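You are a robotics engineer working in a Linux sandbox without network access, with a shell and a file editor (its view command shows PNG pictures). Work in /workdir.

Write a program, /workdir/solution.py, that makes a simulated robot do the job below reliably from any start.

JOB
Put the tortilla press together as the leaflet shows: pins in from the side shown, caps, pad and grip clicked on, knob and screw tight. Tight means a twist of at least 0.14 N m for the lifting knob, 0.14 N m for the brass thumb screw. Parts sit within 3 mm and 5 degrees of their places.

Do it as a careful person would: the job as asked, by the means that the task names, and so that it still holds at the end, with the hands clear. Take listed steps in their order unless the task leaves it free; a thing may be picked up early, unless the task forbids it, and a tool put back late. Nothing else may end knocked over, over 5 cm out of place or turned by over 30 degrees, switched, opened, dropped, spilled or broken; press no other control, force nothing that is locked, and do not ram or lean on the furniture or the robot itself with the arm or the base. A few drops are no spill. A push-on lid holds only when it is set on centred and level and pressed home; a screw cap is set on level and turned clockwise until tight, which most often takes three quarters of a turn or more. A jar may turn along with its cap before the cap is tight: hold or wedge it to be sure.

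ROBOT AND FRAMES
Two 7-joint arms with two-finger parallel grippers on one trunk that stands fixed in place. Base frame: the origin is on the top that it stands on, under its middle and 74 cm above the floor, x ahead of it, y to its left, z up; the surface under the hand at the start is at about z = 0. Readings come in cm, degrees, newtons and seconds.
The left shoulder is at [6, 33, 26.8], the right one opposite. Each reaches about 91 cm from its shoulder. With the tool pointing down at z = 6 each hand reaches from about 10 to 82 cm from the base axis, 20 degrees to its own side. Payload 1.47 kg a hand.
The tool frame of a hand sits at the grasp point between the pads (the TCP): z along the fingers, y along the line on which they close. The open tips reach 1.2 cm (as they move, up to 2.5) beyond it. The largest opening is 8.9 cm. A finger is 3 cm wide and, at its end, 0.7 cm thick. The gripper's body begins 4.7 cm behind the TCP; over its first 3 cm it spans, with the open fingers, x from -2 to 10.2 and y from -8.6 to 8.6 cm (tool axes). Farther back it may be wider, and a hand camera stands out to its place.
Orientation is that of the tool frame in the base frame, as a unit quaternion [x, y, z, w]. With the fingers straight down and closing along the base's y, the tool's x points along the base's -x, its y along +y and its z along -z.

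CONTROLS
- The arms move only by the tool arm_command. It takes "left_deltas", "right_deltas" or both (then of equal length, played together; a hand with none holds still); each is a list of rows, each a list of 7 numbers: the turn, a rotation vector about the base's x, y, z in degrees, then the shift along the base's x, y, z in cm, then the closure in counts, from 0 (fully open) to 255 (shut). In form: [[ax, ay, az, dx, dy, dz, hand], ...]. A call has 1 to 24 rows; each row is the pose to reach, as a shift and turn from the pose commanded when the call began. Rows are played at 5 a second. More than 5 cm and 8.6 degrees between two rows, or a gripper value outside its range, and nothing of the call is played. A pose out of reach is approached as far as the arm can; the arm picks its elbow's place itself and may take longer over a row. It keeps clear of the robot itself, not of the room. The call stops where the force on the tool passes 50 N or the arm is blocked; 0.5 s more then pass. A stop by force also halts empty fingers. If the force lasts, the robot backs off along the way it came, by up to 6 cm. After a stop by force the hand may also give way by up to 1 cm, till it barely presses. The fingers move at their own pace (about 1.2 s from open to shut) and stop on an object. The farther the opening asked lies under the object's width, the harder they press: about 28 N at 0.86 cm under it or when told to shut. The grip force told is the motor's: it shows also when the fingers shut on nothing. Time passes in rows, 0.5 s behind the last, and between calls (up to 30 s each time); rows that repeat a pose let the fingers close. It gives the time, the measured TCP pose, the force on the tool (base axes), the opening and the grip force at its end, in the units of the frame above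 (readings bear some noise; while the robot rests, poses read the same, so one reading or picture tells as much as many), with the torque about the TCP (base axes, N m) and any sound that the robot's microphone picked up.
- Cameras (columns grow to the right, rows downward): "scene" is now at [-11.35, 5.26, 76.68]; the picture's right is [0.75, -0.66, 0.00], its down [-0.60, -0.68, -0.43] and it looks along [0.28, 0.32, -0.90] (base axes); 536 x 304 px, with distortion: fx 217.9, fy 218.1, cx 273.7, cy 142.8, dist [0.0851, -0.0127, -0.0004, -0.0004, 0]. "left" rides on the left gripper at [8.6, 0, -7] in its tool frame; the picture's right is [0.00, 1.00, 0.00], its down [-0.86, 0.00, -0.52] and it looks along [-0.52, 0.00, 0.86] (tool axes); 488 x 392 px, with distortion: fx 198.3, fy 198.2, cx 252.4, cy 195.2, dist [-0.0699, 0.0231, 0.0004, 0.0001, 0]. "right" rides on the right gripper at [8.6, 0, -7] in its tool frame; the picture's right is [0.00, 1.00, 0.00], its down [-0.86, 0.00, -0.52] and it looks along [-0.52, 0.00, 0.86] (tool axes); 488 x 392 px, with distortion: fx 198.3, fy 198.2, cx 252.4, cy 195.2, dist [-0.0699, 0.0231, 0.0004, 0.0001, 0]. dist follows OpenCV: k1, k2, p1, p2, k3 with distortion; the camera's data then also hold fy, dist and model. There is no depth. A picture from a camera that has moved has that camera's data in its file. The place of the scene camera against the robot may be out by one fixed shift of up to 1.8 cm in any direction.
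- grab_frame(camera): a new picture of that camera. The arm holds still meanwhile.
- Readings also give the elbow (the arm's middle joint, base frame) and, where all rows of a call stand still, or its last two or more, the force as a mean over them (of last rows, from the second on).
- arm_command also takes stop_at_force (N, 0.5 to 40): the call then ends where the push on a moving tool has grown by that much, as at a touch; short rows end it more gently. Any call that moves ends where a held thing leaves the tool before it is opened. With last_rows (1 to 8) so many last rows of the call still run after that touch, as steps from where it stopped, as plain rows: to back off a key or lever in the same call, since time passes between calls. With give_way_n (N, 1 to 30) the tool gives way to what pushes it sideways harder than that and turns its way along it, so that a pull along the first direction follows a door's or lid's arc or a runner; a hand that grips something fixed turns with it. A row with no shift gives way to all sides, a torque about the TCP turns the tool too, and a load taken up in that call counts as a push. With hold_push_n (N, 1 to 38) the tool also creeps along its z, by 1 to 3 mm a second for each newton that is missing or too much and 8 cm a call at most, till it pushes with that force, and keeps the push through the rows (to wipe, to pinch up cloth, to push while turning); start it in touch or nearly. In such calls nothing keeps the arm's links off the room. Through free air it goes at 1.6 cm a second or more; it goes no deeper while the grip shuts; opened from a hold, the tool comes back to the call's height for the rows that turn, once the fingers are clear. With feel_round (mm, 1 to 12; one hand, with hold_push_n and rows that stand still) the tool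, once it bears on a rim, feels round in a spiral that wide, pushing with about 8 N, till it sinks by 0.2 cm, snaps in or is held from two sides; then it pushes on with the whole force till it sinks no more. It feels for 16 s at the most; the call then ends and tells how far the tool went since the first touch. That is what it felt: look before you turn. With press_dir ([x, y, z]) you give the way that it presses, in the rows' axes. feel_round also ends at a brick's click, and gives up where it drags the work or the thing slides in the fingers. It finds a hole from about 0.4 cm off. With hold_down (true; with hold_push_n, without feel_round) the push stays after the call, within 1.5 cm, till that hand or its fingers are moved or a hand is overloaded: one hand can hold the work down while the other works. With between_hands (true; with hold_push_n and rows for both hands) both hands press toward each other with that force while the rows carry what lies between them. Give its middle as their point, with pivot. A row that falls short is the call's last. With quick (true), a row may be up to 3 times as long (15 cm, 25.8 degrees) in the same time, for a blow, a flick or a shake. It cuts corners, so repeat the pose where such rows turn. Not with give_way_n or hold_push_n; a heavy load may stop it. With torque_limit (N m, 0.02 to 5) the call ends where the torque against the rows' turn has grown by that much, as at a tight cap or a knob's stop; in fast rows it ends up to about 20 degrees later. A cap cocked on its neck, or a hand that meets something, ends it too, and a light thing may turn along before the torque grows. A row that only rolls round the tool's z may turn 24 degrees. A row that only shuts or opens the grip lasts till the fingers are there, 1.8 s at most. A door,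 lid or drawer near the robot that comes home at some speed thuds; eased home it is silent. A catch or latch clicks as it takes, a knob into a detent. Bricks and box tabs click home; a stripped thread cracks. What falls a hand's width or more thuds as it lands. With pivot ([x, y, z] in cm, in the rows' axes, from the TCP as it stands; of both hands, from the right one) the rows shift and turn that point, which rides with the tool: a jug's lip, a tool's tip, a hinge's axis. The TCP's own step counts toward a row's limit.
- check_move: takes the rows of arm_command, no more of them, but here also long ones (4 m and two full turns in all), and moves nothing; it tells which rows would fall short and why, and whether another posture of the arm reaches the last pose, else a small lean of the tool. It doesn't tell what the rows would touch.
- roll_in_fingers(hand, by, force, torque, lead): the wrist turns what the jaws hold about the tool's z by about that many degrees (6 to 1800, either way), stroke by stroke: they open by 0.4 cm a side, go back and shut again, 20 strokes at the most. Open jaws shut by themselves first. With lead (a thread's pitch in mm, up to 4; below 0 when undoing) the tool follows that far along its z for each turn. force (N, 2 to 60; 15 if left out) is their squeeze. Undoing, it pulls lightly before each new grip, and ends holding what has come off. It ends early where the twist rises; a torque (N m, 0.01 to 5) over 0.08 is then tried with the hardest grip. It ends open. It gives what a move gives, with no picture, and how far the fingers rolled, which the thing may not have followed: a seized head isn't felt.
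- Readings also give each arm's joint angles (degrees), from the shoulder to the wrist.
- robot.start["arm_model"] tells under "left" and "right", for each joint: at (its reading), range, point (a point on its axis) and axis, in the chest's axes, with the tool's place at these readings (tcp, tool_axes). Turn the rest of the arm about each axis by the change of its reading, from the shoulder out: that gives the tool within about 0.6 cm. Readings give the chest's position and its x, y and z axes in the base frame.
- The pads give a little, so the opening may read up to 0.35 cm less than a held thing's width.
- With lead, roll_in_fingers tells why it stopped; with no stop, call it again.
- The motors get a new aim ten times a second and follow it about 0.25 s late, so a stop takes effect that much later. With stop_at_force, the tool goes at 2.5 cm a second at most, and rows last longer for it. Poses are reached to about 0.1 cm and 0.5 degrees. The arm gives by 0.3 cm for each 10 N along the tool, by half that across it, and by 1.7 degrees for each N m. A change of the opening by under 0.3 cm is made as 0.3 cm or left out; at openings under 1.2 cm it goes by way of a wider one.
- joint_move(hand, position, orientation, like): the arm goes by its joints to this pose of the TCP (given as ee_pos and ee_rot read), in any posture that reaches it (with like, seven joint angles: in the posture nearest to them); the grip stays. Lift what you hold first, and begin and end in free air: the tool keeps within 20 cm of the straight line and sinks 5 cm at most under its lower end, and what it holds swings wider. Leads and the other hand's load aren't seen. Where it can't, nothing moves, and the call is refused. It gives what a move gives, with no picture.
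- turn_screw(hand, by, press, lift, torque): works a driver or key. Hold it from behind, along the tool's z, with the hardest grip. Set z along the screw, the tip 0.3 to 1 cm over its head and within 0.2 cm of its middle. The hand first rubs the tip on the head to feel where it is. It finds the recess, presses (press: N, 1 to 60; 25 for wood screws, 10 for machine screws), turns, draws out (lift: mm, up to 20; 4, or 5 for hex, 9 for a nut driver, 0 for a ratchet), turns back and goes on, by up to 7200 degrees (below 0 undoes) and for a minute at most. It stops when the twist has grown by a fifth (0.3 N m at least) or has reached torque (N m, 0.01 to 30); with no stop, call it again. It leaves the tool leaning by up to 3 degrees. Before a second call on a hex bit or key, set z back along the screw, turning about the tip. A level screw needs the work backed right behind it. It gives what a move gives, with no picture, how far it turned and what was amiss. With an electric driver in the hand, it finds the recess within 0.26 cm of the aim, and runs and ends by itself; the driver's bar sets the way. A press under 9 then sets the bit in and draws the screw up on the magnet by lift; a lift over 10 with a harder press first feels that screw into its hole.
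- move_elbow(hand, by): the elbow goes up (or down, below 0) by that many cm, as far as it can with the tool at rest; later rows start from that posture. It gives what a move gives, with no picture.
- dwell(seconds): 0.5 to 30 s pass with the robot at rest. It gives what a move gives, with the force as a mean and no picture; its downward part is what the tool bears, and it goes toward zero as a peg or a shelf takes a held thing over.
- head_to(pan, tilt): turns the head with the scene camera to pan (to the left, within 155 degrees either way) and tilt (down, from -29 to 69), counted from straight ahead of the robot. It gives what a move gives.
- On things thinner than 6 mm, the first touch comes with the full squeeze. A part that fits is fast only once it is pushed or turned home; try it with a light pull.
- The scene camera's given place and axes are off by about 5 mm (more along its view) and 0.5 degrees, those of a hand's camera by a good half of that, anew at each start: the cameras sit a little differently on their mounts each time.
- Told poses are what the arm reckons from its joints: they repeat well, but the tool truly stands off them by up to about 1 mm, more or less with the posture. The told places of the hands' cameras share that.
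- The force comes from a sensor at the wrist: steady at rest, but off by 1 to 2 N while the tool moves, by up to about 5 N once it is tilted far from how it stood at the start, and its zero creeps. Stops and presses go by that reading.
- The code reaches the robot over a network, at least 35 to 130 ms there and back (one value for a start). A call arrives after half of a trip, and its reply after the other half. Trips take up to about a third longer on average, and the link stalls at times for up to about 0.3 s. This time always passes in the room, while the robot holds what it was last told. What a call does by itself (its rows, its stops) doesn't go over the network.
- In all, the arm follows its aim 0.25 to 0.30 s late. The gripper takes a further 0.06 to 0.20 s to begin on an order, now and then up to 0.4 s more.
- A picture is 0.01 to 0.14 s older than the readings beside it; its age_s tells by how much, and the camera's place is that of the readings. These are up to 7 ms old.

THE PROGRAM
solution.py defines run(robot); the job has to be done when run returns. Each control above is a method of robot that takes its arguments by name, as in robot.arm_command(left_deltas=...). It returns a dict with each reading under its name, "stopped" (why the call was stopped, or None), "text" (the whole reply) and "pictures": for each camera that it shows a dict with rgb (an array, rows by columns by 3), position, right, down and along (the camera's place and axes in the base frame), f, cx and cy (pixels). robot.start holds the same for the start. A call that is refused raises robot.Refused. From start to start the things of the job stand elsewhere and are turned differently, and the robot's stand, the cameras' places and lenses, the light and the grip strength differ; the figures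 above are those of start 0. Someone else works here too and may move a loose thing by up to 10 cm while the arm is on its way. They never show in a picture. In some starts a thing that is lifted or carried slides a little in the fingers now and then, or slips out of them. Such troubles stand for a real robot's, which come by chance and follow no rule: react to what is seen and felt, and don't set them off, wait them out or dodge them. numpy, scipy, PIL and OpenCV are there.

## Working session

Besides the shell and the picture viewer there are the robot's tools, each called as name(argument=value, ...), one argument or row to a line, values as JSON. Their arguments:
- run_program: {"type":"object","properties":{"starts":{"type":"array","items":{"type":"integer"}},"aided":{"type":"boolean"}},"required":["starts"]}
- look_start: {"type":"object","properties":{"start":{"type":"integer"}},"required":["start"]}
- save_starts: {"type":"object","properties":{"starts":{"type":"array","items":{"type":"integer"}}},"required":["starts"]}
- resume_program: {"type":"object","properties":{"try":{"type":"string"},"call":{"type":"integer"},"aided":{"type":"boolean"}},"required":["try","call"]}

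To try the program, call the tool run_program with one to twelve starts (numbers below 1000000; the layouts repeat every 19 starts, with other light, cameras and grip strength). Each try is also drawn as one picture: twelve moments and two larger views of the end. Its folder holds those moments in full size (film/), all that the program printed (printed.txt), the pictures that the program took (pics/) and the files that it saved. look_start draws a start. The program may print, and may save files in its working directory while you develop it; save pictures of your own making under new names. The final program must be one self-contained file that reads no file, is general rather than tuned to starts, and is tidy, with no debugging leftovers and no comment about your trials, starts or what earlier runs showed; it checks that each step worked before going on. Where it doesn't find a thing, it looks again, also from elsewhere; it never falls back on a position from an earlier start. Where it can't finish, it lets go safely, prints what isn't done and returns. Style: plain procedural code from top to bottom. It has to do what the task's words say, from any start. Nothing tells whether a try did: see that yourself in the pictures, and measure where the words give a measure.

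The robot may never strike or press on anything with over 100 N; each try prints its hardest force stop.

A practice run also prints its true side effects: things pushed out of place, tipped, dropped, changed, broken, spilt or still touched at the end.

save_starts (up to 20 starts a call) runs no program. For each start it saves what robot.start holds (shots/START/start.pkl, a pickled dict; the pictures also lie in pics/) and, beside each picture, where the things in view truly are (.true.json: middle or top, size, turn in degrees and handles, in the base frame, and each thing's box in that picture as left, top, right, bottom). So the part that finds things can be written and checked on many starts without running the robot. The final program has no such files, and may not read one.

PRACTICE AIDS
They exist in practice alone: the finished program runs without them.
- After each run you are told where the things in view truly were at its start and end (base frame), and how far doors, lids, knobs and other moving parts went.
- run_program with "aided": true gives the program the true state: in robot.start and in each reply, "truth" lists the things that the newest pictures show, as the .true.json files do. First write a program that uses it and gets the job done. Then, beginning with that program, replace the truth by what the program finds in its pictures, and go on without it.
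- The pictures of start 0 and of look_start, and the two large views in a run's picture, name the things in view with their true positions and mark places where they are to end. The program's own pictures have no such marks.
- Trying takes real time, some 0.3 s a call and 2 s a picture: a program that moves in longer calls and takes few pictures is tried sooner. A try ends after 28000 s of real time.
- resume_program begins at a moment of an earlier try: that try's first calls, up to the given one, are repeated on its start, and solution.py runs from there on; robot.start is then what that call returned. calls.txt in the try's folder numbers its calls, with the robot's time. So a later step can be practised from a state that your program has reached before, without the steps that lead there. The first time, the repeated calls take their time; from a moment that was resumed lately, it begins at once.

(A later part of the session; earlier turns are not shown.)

```bash
cd /workdir && sed -n 700,1350p solution.py
```

```text
def fit_thing(name, T, views, freedom=ON_FLOOR, pivot=None, reaches=WIDE, whole=True):
    """Fits a thing among its neighbours; if whole, together with the parts that are known to be fast on it."""
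    riders = [other for other in family(name) if whole and other in DONE]
    part = shape_of(name) + [piece for other in riders for piece in placed(shape_of(other), inverse(WORLD[name]) @ WORLD[other])]
    pivot = frame(middle_of(name, T)) if pivot is None else pivot
    return fit(part, T, views, freedom, pivot, reaches, neighbours(name, T, riders))


def judged(name, T, views, freedom=ON_FLOOR, reaches=WIDE):
    """Fits a thing; gives a mark for the fit, at best about 2, and the frame."""
    T, share = fit_thing(name, T, views, freedom, reaches=reaches)
    return share + colour_match(name, T, views) + 0.2 * ends_match(name, T, views), T


def best_rest(name, point, floor, views):
    """Tries all the ways in which a round part can lie where the views show it at a point. Gives the best mark and frame."""
    kind, sight = kind_of(name), point - np.mean([eye_of(view)[:3, 3] for view in views], axis=0)
    tries = []
    for tilt in RESTS[kind] + LEANS.get(kind, ()):
        for yaw in [0] if tilt in (0, 180) else range(0, 360, 30):
            T = resting(name, point, yaw, tilt, floor)
            bulk = at(T, BULK[kind])
            T = shifted(T, point + sight * (bulk[2] - point[2]) / sight[2] - bulk)
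            T, share = fit(shape_of(name), T, views, ON_FLOOR, frame(at(T, BULK[kind])), (8, 5, 3))
            tries.append((share + colour_match(name, T, views) + (tilt in (0, 180)), tilt, T))
    found = []
    for _, tilt, T in sorted(tries, key=lambda tried: -tried[0])[:7]:
        if tilt in RESTS[kind]:
            found.append(judged(name, T, views, reaches=NARROW))
        mark, T = judged(name, T, views, ANYHOW)
        lowest = at(T, CORNERS[kind])[:, 2].min()
        if len(views) > 1 and lowest > -0.2 and (lowest > floor + 0.6 or abs(angle(T[:3, 2], Z) - rest_of(name, T)) > 9):
            found.append((mark - 0.2, T))
    return max(found, key=lambda tried: tried[0], default=(0.0, None))


def stripe_match(T, views):
    """How much whiter the front wall of a base is than its back wall."""
    whiteness = [0.0]
    for view in views:
        spots = project(view, at(T, [[(x, end * 11.15, 3.4) for x in np.linspace(-2, 2, 9)] for end in (-1, 1)]))
        shown = in_picture(view, spots) * sample(colours(view)["room"], spots)
        grey = sample(colours(view)["metal"] * ramp(colours(view)["light"], -0.5, -0.2), spots)
        whiteness.append(float(np.mean((grey - 0.3) * shown, axis=1) @ [1, -1]))
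    return max(whiteness, key=abs)


def search(name, views, allowed):
    """Looks for a part all over some views. Gives the best mark and frame."""
    kind, found = kind_of(name), [(0.0, None)]
    floors = heights({other: T for other, T in all_but(name).items() if other in ("base", "board", "liner", "plate")})
    for middle, yaw, score in likely_places(name, views, allowed, 3):
        near = [view for view in views if shows(view, (*middle, 1.0))]
        near = sorted(near, key=lambda view: np.linalg.norm(eye_of(view)[:2, 3] - middle))[:3]
        if not near:
            continue
        floor = 0.0 if kind in ("base", "board") else float(np.median(floors[np.linalg.norm(GRID - middle, axis=-1) < 1]))
        if kind in RESTS:
            tries = [best_rest(name, np.r_[middle, 1.6], floor, near)]
        elif kind in ("liner", "plate"):
            tries = [judged(name, resting(name, middle, yaw, 0, floor) @ flat(0, 0, turned), near) for turned in range(0, 360, 30)]
        else:
            starts = NEARBY if family(name) and score > 0.9 else NEARBY[:1]
            yaws = [yaw, yaw + 180] + ([heading(WORLD[name][:3, 0])] if name in WORLD else [])
            tries = [judged(name, resting(name, middle, turned, 0, floor) @ start, near) for turned in yaws for start in starts]
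        if kind in ("base", "board") and name in WORLD:
            tries = [(mark + 0.2 * T[:3, 0] @ WORLD[name][:3, 0], T) for mark, T in tries]
        elif kind == "base":
            tries = [(mark + 0.4 * stripe_match(T, near), T) for mark, T in tries]
        elif kind == "board":
            tries = [(mark + 0.2 * sum(colour_match(part, T @ CRADLES[part], near) for part in CRADLES), T) for mark, T in tries]
        found += [(mark + score - 1.3, T) for mark, T in tries]
    return max(found, key=lambda tried: tried[0])


# ---------------------------------------------------------------- what stands where

WORLD = {}    # the frame of each thing that has been found
BEARER = {}   # what a thing is cradled by or fitted to
DONE = set()  # the parts that are home and checked
ROOM = {"sheets": np.clip(1.65 * (GRID[..., 0] - 50), 0, 28), "strange": np.zeros(GRID.shape[:2], np.uint8)}


def put(name, T):
    """Notes a thing's frame; what it bears goes along with it."""
    if name in ("base", "board"):
        T = flat(T[0, 3], T[1, 3], heading(T[:3, 0]))
    for other, bearer in BEARER.items():
        if bearer == name and name in WORLD:
            put(other, T @ inverse(WORLD[name]) @ WORLD[other])
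    WORLD[name] = T


def seat_of(name):
    bearer, place = SEATS[name]
    return WORLD[bearer] @ place


def family(name):
    """The names of all that a thing bears."""
    return [member for other, bearer in BEARER.items() if bearer == name for member in [other] + family(other)]


def borne_by(name, T, but=()):
    """The shapes and frames of what a thing bears, were it at T."""
    return [(shape_of(other), T @ inverse(WORLD[name]) @ WORLD[other]) for other in family(name) if other not in but]


def neighbours(name, T, but=()):
    """The shapes and frames of what may hide a thing, were it at T."""
    return borne_by(name, T, but) + [(shape_of(other), place) for other, place in all_but(name, *family(name)).items()
                                     if np.linalg.norm(middle_of(other, place) - middle_of(name, T)) < 22]


def heights(things):
    """A map of how high some named frames' parts stand."""
    top = np.zeros(GRID.shape[:2], np.float32)
    pieces = [at(T, piece["corners"]) for name, T in things.items() for piece in shape_of(name) if "corners" in piece]
    for corners in sorted(pieces, key=lambda corners: corners[:, 2].max()):
        fill_hull(top, (corners[:, :2] - CORNER)[:, ::-1] / CELL, corners[:, 2].max())
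    return top


def all_but(*names):
    return {name: T for name, T in WORLD.items() if name not in names}


def footprint(things, margin):
    return grown((heights(things) > 0).astype(np.uint8), int(margin / CELL)) > 0


def within(name, things, margin):
    """Whether a part comes as near as a margin to some things, seen from above."""
    return bool((footprint({name: WORLD[name]}, margin) & footprint(things, 0)).any())


def map_room(views):
    """Maps the bare table, the things that are not the job's, and the leaflets that lean at the back."""
    (wood, grey), seen = from_above(views, ("wood", "metal"), 0.0)
    known = footprint(WORLD, 2.0)
    strange = cv2.morphologyEx(((wood < 0.3) & ~known).astype(np.uint8), cv2.MORPH_OPEN, np.ones((5, 5), np.uint8))
    depth, first = GRID[..., 0], int((47 - CORNER[0]) / CELL)
    paper = ((strange > 0) & (grey > 0.3)).astype(np.uint8)
    paper |= grown(paper, 6) & known & ~footprint(WORLD, 0.5)
    foot = 47 + CELL * ((paper > 0) | (seen == 0) | (depth > 70))[first:].argmax(axis=0)
    foot = cv2.erode(cv2.medianBlur(foot[None].astype(np.float32), 5), np.ones((1, 9), np.uint8))
    sheets = np.where(depth > foot, np.minimum(1.65 * (depth - foot) + 1.0, 28), 0).astype(np.float32)
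    bare = cv2.morphologyEx(((strange == 0) & (seen > 0) & (sheets == 0)).astype(np.uint8), cv2.MORPH_OPEN, np.ones((9, 9), np.uint8))
    patches = cv2.connectedComponents(bare, connectivity=4)[1]
    ROOM.update(sheets=sheets, strange=strange * (sheets == 0) * (seen > 0), bare=patches == np.bincount(patches[bare > 0]).argmax())


def obstacles(*without):
    """Maps of heights: exact, with a narrow margin and with a wide one; and a map of the strange things."""
    exact = np.maximum(heights(all_but(*without)), ROOM["sheets"])
    return exact, grown(exact, 1), grown(exact, 5), grown(ROOM["strange"].astype(np.float32), 1)


def box_points(x, y, z, spacing):
    """Points on the faces of a box, and of its mirror image in y."""
    sides = [np.linspace(a, b, int(np.ceil((b - a) / spacing)) + 1) for a, b in (x, y, z)]
    points = np.stack(np.meshgrid(*sides), axis=-1).reshape(-1, 3)
    points = points[((points == [x[0], y[0], z[0]]) | (points == [x[1], y[1], z[1]])).any(axis=1)]
    return np.unique(np.vstack([points, points * [1, -1, 1]]).round(3), axis=0)


def finger_points(opening):
    tip, y = tip_reach(opening), opening / 2
    return np.vstack([box_points((-1.35, 1.35), (y + 0.15, y + 0.55), (tip - 0.7, tip), 0.7),
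                      box_points((-1.35, 1.35), (y + 1.05, y + 1.05), (tip - 3.5, tip - 1.65), 1.0)])


def body_points(opening):
    return np.vstack([box_points((-0.8, 0.8), (opening / 2 + 1.5, opening / 2 + 2), (-3.0, -2.0), 2),
                      box_points((-0.8, 0.8), (4.0, 4.2 + opening / 2), (-6.0, -4.5), 2),
                      box_points((-2.2, 2.2), (-5, 5), (-4.7, -4.7), 2.5), box_points((-3.7, 3.7), (-5, 5), (-26, -11), 5),
                      box_points((7.2, 10.3), (-1.4, 1.4), (-9, -6), 3.1), box_points((-6, -6), (-1.8, 1.8), (-15, -9.6), 3)])


def spread(tools, points):
    return (points.astype(np.float32) @ tools[:, :3, :3].transpose(0, 2, 1).astype(np.float32)) + tools[:, None, :3, 3].astype(np.float32)


def headroom(points, top):
    """For each set of points, the least height over a map."""
    return (points[..., 2] - top[cells(points)]).min(axis=-1)


def room_from_robot(hand, points):
    """For each set of points, the least distance left to the trunk and to the arms' pedestals."""
    def away(centre):
        return np.linalg.norm(points[..., :2] - centre[:2], axis=-1)
    height = points[..., 2]
    pedestal = np.where((height > 3.3) & (height < 9), 7.6, 6.5)
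    own, other = (away(SHOULDER[arm] + 1.2 * X) for arm in (hand, OTHER[hand]))
    return np.min([away(np.zeros(2)) - 5.2, own - pedestal, other - np.where(height > 15, 11.0, pedestal)], axis=0).min(axis=-1)


# ---------------------------------------------------------------- choosing grasps

# The width at which the jaws meet a part, and how far they open to take it.
WIDTH = {"base": 5.8, "liner": 1.4, "plate": 1.2, "lever": 1.4, "pin": 1.57, "cap": 1.57, "grip": 1.9, "pad": 2.4,
         "knob": 2.75, "screw": 2.45}
OPENING = {kind: width + (1.4 if kind == "cap" else 1.9) for kind, width in WIDTH.items()}
# Round parts: the stretch of the axis that the jaws can hold.
STRETCH = {"pin": (7.3, 9.1), "cap": (0, 1.78), "grip": (2.2, 5.6), "pad": (0, 1.3), "knob": (1.6, 2.7), "screw": (1.5, 2.62)}
# Grasps that leave a round part free to go on: the tool's slants to the axis, how near to the part's origin
# the fingers come, and how far they reach past the axis.
FITTING = {"pin": ((90,), (7.6,), (0.9, 0.6, 0.4)), "cap": ((90,), (1.28,), (0.55, 0.4)), "grip": ((90, 75, 105), (2.45,), (0.8, 0.5)),
           "pad": ((0, 15, 30, 45), (0.3, 0.5), (1.5, 1.1, 0.7)),
           "knob": ((0, 15, 30, 45, 60), (1.2, 1.6, 2.0), (1.5, 1.1, 0.7)),
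           "screw": ((0, 15, 30, 45, 60), (1.2, 1.6, 2.0), (1.5, 1.1, 0.7))}
# Other parts: the lowest points of the finger tips, the best side for the camera, and the leans allowed.
HANDLES = {"base": ([(0, 9.9, 1.3), (0, -9.9, 1.3)], 90, (0, -15, 15)),
           "liner": ([(9.3, 0, 0.5)], -90, (0, -15, 15, -30, 30)), "plate": ([(0, 3.0, 0.9)], 90, (0, -10, 10, -20, 20)),
           "lever": ([(0, 7.0, 2.8)], -90, (0, -10, 10, -20, 20))}
# From how far away a part goes to its seat, along its own z.
LEAD_IN = {"liner": 1.2, "plate": 2.7, "lever": 2.8, "pin": 7.7, "cap": 1.7, "grip": 7.9, "pad": 1.6, "knob": 1.8, "screw": 1.7}
THREADED = ("knob", "screw")
FIRST_TURN = flat(0, 0, -40)
HOVER = 13.0
SIDE_WALL = 90.0   # how far to the right of the parts board the table ends at a wall
FAILED = []   # hands and tool frames that the robot could not get to
BUSY = ["left"]   # the hand that is not parked


def round_grasps(kind, slants, lows, beyonds):
    """Tool frames in a round part's axes, with what speaks against each."""
    tools, costs, tip = [], [], tip_reach(WIDTH[kind])
    stretch = np.outer(np.linspace(*STRETCH[kind], 30), Z)
    length = np.ptp(STRETCH[kind])
    for slant, low, beyond, side in itertools.product(slants, lows, beyonds, (1, -1)):
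        s, c = np.sin(np.radians(slant)), np.cos(np.radians(slant))
        axes = axes_about((-s, 0, -c), (side * c, 0, -side * s))
        T = frame(np.array([1.5 * abs(c) - beyond, 0, low + 1.5 * s]) - axes[:, 2] * tip, axes)
        local = at(inverse(T), stretch)
        held = length * np.mean((abs(local[:, 0]) < 1.5) & (local[:, 2] < tip - 0.2))
        if held > 0.42:
            blind = side < 0 and kind in ("pin", "cap", "grip")
            askew = kind in THREADED and (slant, beyond) != (0, 1.5)
            tools.append(T)
            costs.append(4 * max(0, 1 - held / min(length, 2.5)) + abs(1.5 - beyond) + 3 * blind + 1.5 * askew)
    return np.array(tools), np.array(costs) - min(costs)


def tip_at(point, yaw, lean, opening):
    """The tool frame in which the lowest edge of the finger tips is as high as a point, and their middle over it."""
    return pointing_down(point + Z * 1.5 * abs(np.sin(np.radians(lean))), yaw, lean) @ frame(-Z * tip_reach(opening))


def grasps(kind, fitting):
    if kind in HANDLES:
        points, yaw, leans = HANDLES[kind]
        choices, blind = list(itertools.product(points, (0, 180), leans)), 2.0 if fitting and kind != "liner" else 0.2
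        return (np.array([tip_at(point, yaw + turned, lean, WIDTH[kind]) for point, turned, lean in choices]),
                np.array([blind * turned / 180 for _, turned, _ in choices]))
    if fitting:
        return round_grasps(kind, *FITTING[kind])
    first, last = STRETCH[kind]
    slants = (75, 90, 105) if kind in ("pin", "grip") else range(0, 181, 15)
    return round_grasps(kind, slants, np.arange(first - 2.85, last - 0.4, 0.3), (0.4, 0.7, 1.1, 1.5, 1.9, 2.3))


def spins(name, T):
    """All the frames that put a part in the same place."""
    if kind_of(name) in HANDLES:
        return T[None]
    level = frame(T[:3, 3], axes_about(T[:3, 2], Z if abs(T[2, 2]) < 0.9 else X))
    return np.array([level @ flat(0, 0, spin) for spin in range(0, 360, 10)])


def raised(T, height):
    T = np.array(T)
    T[..., 2, 3] = np.maximum(T[..., 2, 3], height)
    return T


def strain(hand, tools, openings, maps, limit=2000):
    """What speaks against each of some tool frames: infinite where the hand would touch something or can't get there."""
    exact, narrow, padded, strange = maps
    lean, roll = np.degrees(np.arccos(np.clip(-tools[:, 2, 2], -1, 1))), abs(tools[:, 2, 1])
< truncated lines 283-362 >
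...D["board"][1, 3] - 18)
    spare = cv2.distanceTransform(free.astype(np.uint8), cv2.DIST_L2, 5) * CELL - radius
    left, right, trunk = (np.linalg.norm(GRID - centre[:2], axis=-1) for centre in (SHOULDER["left"], SHOULDER["right"], np.zeros(2)))
    handy = np.minimum(spare, 6) - 0.5 * np.maximum(28 - np.minimum(left, right), 0) - 0.5 * np.maximum(20 - trunk, 0)
    handy -= 0.1 * np.maximum(np.maximum(left, right) - 66, 0) + 0.5 * np.maximum(GRID[..., 0] - 43, 0)
    handy[spare < (0.0 if radius > 6 else 1.5)] = -np.inf
    spots = []
    while len(spots) < count and np.isfinite(handy.max()):
        spots.append(GRID[np.unravel_index(handy.argmax(), handy.shape)])
        handy[np.linalg.norm(GRID - spots[-1], axis=-1) < 7] = -np.inf
    return spots


def releases(name, spot, tilts, drops=(0.0,)):
    """Frames in which a part may be let go over a spot, with what speaks against each. The first tilt is the best."""
    frames, costs = [], []
    for tilt, drop, yaw in itertools.product(tilts, drops, range(0, 360, 30)):
        for spin in (0,) if kind_of(name) in HANDLES else (0, 180):
            frames.append(resting(name, spot, yaw, tilt, drop) @ flat(0, 0, spin))
            costs.append(3 * drop + abs(tilt - tilts[0]) / 10)
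    return np.array(frames), np.array(costs)


def way_by_table(name, start):
    """A way to a place on the table from which the part gets to its seat more easily, or None.

    A part that lies the wrong way up is turned by about a quarter at a time."""
    kind, rest, ways = kind_of(name), rest_of(name, start), []
    options = [((rest,), (0.0,))] if rest in {"pad": (0,), "cap": (90,)}.get(kind, (0, 57, 69, 85.5, 90)) else []
    if rest == 180 or kind == "cap" and rest == 0:
        options.append(((90, 105) if rest else (90, 75, 60), (0.0, 0.4, 0.8, 1.2)))
    elif kind == "pad" and rest == 90:
        options.append(((0, 15, 30), (0.0, 0.4, 0.8)))
    elif kind in THREADED and rest:
        options.append(((0,) if kind == "knob" else (57,), (0.0,)))
    for spot, (tilts, drops), hand in itertools.product(free_spots(name, 8), options, HANDS):
        if sum(way["hand"] == hand for way in ways) < 3:
            goals, extra = releases(name, spot, tilts, drops)
            way = best_way(name, start, goals, False, extra, (hand,))
            onward = way and (way_to_seat(name, way["goal"]) if len(drops) == 1 else {"cost": 6.0})
            ways += [{**way, "cost": way["cost"] + onward["cost"] + 3}] if onward else []
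    return cheapest(ways)


def slidable(name, goals):
    """For each of some frames, whether a thing can be slid there over the bare table."""
    others = all_but(name, *family(name))
    taken = ~ROOM["bare"] | footprint(others, 1.0 if name == "base" else 0.5)
    if name == "base":
        taken |= footprint({other: T for other, T in others.items() if kind_of(other) in RESTS and other not in BEARER}, 3.0)
    outline = np.vstack([at(inverse(WORLD[name]) @ WORLD[part], CORNERS[kind_of(part)][::2]) for part in [name] + family(name)])
    before, after = at(WORLD[name], outline), spread(goals, outline)
    return np.all([taken[cells(before + (after - before) * share)].sum(axis=1) <= taken[cells(before)].sum() * (1 - share)
                   for share in (0.5, 0.75, 1.0)], axis=0)


def cramping(bases):
    """For each of some frames of the base, how much room the hands lack for the work that is left."""
    points = [(0, 14, 0), (-5, -2.2, 0), (5, -2.2, 0)]
    for end, y in (("back", HINGE_Y), ("front", -HINGE_Y)):
        needs = ((-4.8,), (6.5, 8.0) * (end + " cap" not in DONE), (-12.4, -10.5, -8.5, -6.5) * (BEARER.get(end + " pin") != "base"))
        points += [(x, y, 0) for need in needs for x in need]
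    points = spread(bases, np.array(points))
    tall = cv2.distanceTransform((heights(all_but("base", *family("base"))) < 2.5).astype(np.uint8), cv2.DIST_L2, 5) * CELL
    pedestal = np.min([np.linalg.norm((points - SHOULDER[hand])[..., :2], axis=-1) for hand in HANDS], axis=0)
    lacks = [19 - pedestal, 13 - np.linalg.norm(points, axis=-1), ROOM["sheets"][cells(points + 4 * X)] / 3, 3 * (3.8 - tall[cells(points[:, 1:])])]
    return sum(np.maximum(lack.max(axis=1), 0) for lack in lacks)


def roomier_places(yaws, gain):
    """The best few frames that the base can be slid to for more room, with what speaks against each."""
    base, moves = WORLD["base"], np.array(list(itertools.product(range(-12, 13), range(-12, 13), yaws)))
    places = np.array([shifted(base, (dx, dy, 0)) @ flat(0, 0, yaw) for dx, dy, yaw in moves])
    costs = cramping(places) + 0.2 * np.hypot(*moves[:, :2].T) + 0.1 * abs(moves[:, :2] @ base[:2, 0]) + 0.05 * abs(moves[:, 2])
    usable = np.flatnonzero(slidable("base", places) & (costs < cramping(base[None])[0] - gain))
    best = usable[np.argsort(costs[usable])[:16]]
    return places[best], costs[best]


def handier_places(name):
    """Frames that a loose part can be slid to and then be taken from, with what speaks against each."""
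    places = np.array([shifted(WORLD[name], turn(Z, way) @ X * 5.5) for way in range(0, 360, 20)])
    places, tools = places[slidable(name, places)], grasps(kind_of(name), False)[0][::1 if name in HANDLES else 5]
    return places, np.array([min(taking_strain(name, hand, spins(name, place), tools).min() for hand in HANDS) for place in places])


def way_to_shove(name, places, costs):
    """The hand and the tool's frames at start and end with which the shut fingers shove a thing to one of some places, or None."""
    things, ways = [name] + family(name), []
    own, middle = heights({thing: WORLD[thing] for thing in things}), at(WORLD[name], MIDDLE[kind_of(name)] * (name not in ("liner", "plate")))
    stances = np.array([tip_at(np.r_[middle[:2], 1.4 if name == "base" else 0.15], yaw, lean, 0)
                        for yaw in range(0, 360, 30) for lean in (0, 15, 30, 45, -15, -30)])
    fingers, backs = spread(stances, finger_points(0)), np.arange(17, -1, -0.25)
    for place, cost in zip(places, costs):
        shift, starts = (place - WORLD[name])[:3, 3], stances.copy()
        touching = np.array([headroom(fingers - unit(shift) * back, own) < 0 for back in backs])
        starts[:, :3, 3] -= np.outer(backs[touching.argmax(axis=0)] + 1.0, unit(shift))
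        ends = shifted(starts, shift + 0.8 * unit(shift))
        for hand in HANDS if np.isfinite(cost) else ():
            total = np.max([strain(hand, starts, (0,), obstacles())] +
                           [strain(hand, tools, (0,), obstacles(*things)) for tools in ((starts + ends) / 2, ends)], axis=0)
            ways.append({"cost": cost + total.min(), "hand": hand, "start": starts[total.argmin()], "end": ends[total.argmin()]})
    return cheapest(ways)


# ---------------------------------------------------------------- moving the arms

NOW = {}    # the robot, its latest readings, and how many snaps it has heard
CLOSURE = {"left": 0, "right": 0}
LOAD = {}   # the part that is held: name, hand, the way planned, and its frame in the tool's axes as taken and as last seen
LOST = {}   # the things to be looked for, each with its last frame
INSPECTED = set()   # the loose parts that have been seen from close by
LAID = set()   # the parts that a hand has laid down, so that it is known which way round they are
PARK = {"left": pointing_down((26, 77, 38), 70), "right": pointing_down((46, -35, 38), 0)}


class Trouble(Exception):
    """A step did not go as it should."""


def tool(hand):
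    return frame(NOW[hand + "_ee_pos"], Rotation.from_quat(NOW[hand + "_ee_rot"]).as_matrix())


def gap(hand):
    return NOW[hand + "_finger_gap"]


def joints_of(hand):
    return np.array(NOW[hand + "_joint angles"], float)


def load_frame():
    return tool(LOAD["hand"]) @ LOAD["frame"]


def forget(name):
    """Notes that a thing has to be looked for again."""
    if LOAD.get("name") == name:
        LOST[name] = load_frame()
        LOAD.clear()
    else:
        LOST[name] = WORLD[name]
    INSPECTED.discard(name)
    if name not in ("base", "board"):
        WORLD.pop(name, None)
        BEARER.pop(name, None)


def lose(name, why):
    forget(name)
    LAID.discard(name)
    raise Trouble("the %s %s" % (name, why))


def call(control, **arguments):
    """Runs one of the robot's controls and notes its readings. Tells why it stopped or was refused, if it was."""
    try:
        NOW.update(getattr(NOW["robot"], control)(**arguments))
    except NOW["robot"].Refused as refusal:
        return str(refusal)
    NOW["snaps"] += any(line.startswith("heard") and "snap" in line for line in NOW["text"].splitlines())
    if LOAD and gap(LOAD["hand"]) < WIDTH[kind_of(LOAD["name"])] / 2:
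        lose(LOAD["name"], "has slipped out of the fingers")
    return NOW["stopped"]


def play(hand, frames, **options):
    """Moves the tool through some frames, five a second."""
    here = tool(hand)
    for first in range(0, len(frames), 20):
        batch = frames[first:first + 20]
        rows = [[*map(float, rotation_between(here, T)), *map(float, T[:3, 3] - here[:3, 3]), CLOSURE[hand]] for T in batch]
        stopped, here = call("arm_command", **{hand + "_deltas": rows}, **options), batch[-1]
        if stopped:
            return stopped
    return None


def move(hand, goal, step=3.0, **options):
    """Moves the tool in a straight line."""
    here = tool(hand)
    shift, turning = goal[:3, 3] - here[:3, 3], rotation_between(here, goal)
    count = max(1, int(np.ceil(max(np.linalg.norm(shift) / step, np.linalg.norm(turning) / 7))))
    frames = [frame(here[:3, 3] + shift * k / count, turn(turning, np.linalg.norm(turning) * k / count) @ here[:3, :3]) for k in range(1, count + 1)]
    return play(hand, frames + frames[-1:], **options)


def apart(A, B):
    """How far two frames differ, with six degrees counted as a centimetre."""
    return float(max(np.linalg.norm(A[:3, 3] - B[:3, 3]), np.linalg.norm(rotation_between(A, B)) / 6))


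def hand_points(hand):
    """Points all over a hand and what it holds, in the tool's axes."""
    held = [at(LOAD["frame"], joined(shape_of(LOAD["name"]))["points"][::3])] if LOAD else []
    return np.vstack([finger_points(gap(hand)), body_points(gap(hand)), *held])


def lifted(hand, T, vector):
    """A tool frame moved upwards, and aside in the plane of the pads if the robot's pedestals are in its way up."""
    across, shifts = unit(np.cross(T[:3, 1], Z)), np.arange(-4, 4.1, 0.5)
    tools = np.array([shifted(T, vector * [1, 1, 0] + across * shift + Z * rise) for shift in shifts for rise in (1.5, 4, 7)])
    room = room_from_robot(hand, spread(tools, hand_points(hand))).reshape(len(shifts), -1).min(axis=1)
    return shifted(T, vector + across * shifts[(np.minimum(room, 0.7) - 0.3 * abs(shifts)).argmax()])


def backed(hand, T, distance):
    """A tool frame drawn back upwards, in the plane of the pads."""
    up = unit(Z - T[:3, 1] * T[2, 1])
    return lifted(hand, T, unit(2 * up - T[:3, 2]) * distance)


def give_up(hand, goal):
    FAILED.append((hand, goal))
    raise Trouble("the %s hand did not get to %s" % (hand, np.round(goal[:3, 3])))


def settle(hand, goal):
    """Goes to a frame nearby and trims what is left over."""
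    for _ in range(3):
        if apart(tool(hand), goal) < 0.08 or move(hand, goal, 1.5):
            break
    if apart(tool(hand), goal) > 0.4:
        give_up(hand, goal)


def push(hand, goal, limit, step=0.3):
    """Moves straight towards a frame till something pushes back. Tells how far short of it the tool ends."""
    left = np.inf
    for _ in range(4):
        stopped = move(hand, goal, step, stop_at_force=limit)
        before, left = left, np.linalg.norm(goal[:3, 3] - tool(hand)[:3, 3])
        if not stopped or left < 0.15 or before - left < 0.12:
            break
    if not stopped and left > 0.6:
        FAILED.append((hand, goal))
    return left


def set_gap(hand, opening):
    closure = round(float(np.clip(255 * (1 - opening / OPEN_GAP), 0, 255)))
    if closure != CLOSURE[hand] or abs(gap(hand) - opening) > 0.3:
        CLOSURE[hand] = closure
        play(hand, [tool(hand)])


def swing(hand, goal):
    """Moves an arm by its joints, into the posture with the elbow up."""
    return call("joint_move", hand=hand, position=goal[:3, 3].tolist(), like=postures(hand, goal[None])[0][0].tolist(),
                orientation=Rotation.from_matrix(goal[:3, :3]).as_quat().tolist())


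def route(hand, goal):
    """Closely spaced frames along a low, clear way from above the tool to above a goal."""
    here, share = tool(hand), np.linspace(0, 1, 121)
    path = chain(hand, joints_of(hand) + np.outer(share, postures(hand, raised(goal, HOVER)[None])[0][0] - joints_of(hand)))[0]
    path[0], path[-1] = here, goal
    ends = path[[0, -1], :3, 3] - SHOULDER[hand] * [1, 1, 0]
    bearing, radius, level = (np.interp(share, (0, 1), values) for values in
                              (np.arctan2(ends[:, 1], ends[:, 0]), np.linalg.norm(ends[:, :2], axis=1), ends[:, 2]))
    points, (_, _, padded, strange) = hand_points(hand), obstacles()
    top, ways = np.maximum(np.maximum(padded + 1.3, 6.3), strange * (6.3 if LOAD else 12.5)), []
    for bulge in (0, -3, 3, -7, 7, -12, 12):
        out = np.clip(radius + bulge * np.sin(np.pi * share), min(21 if hand == "left" else 38, radius.min()), max(66, radius.max()))
        path[:, :3, 3] = SHOULDER[hand] * [1, 1, 0] + np.c_[out * np.cos(bearing), out * np.sin(bearing), 0 * out]
        cloud = spread(path, points)
        need, along = -headroom(cloud, top), np.r_[0, np.linalg.norm(np.diff(cloud, axis=0), axis=-1).max(axis=1).cumsum()]
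        path[:, 2, 3] = np.maximum((need - 0.6 * abs(along - along[:, None])).max(axis=1), level)
        squeeze = ramp(room_from_robot(hand, spread(path, points)), 2.5, -2).sum()
        ways.append((path[:, 2, 3].max() + path[:, 2, 3].mean() + 0.15 * abs(bulge) + squeeze, path.copy()))
    return min(ways, key=lambda way: way[0])[1]


def glide(hand, goal):
    """Lifts the tool, takes it across, and lowers it to a goal in free air."""
    if not LOAD and abs(joints_of(hand)[2] - postures(hand, raised(tool(hand), 18)[None])[0][0, 2]) > 25:
        move(hand, raised(tool(hand), 18))
        swing(hand, tool(hand))
    path = route(hand, goal)
    rows = [path[0]]
    for T, ahead in zip(path, path[1:]):
        if np.linalg.norm(ahead[:3, 3] - rows[-1][:3, 3]) > 4 or np.linalg.norm(rotation_between(rows[-1], ahead)) > 7.8:
            rows.append(T)
    stopped = apart(tool(hand), path[0]) > 0.3 and move(hand, path[0])
    stopped = stopped or play(hand, rows[1:] + [path[-1]] * 2)
    if apart(tool(hand), path[-1]) > 1 and not (stopped and "force" in stopped):
        stopped = move(hand, raised(tool(hand), 17)) or swing(hand, raised(path[-1], 17))
    if stopped or apart(tool(hand), goal) > 0.3 and move(hand, goal) or apart(tool(hand), goal) > 1:
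        give_up(hand, goal)
```

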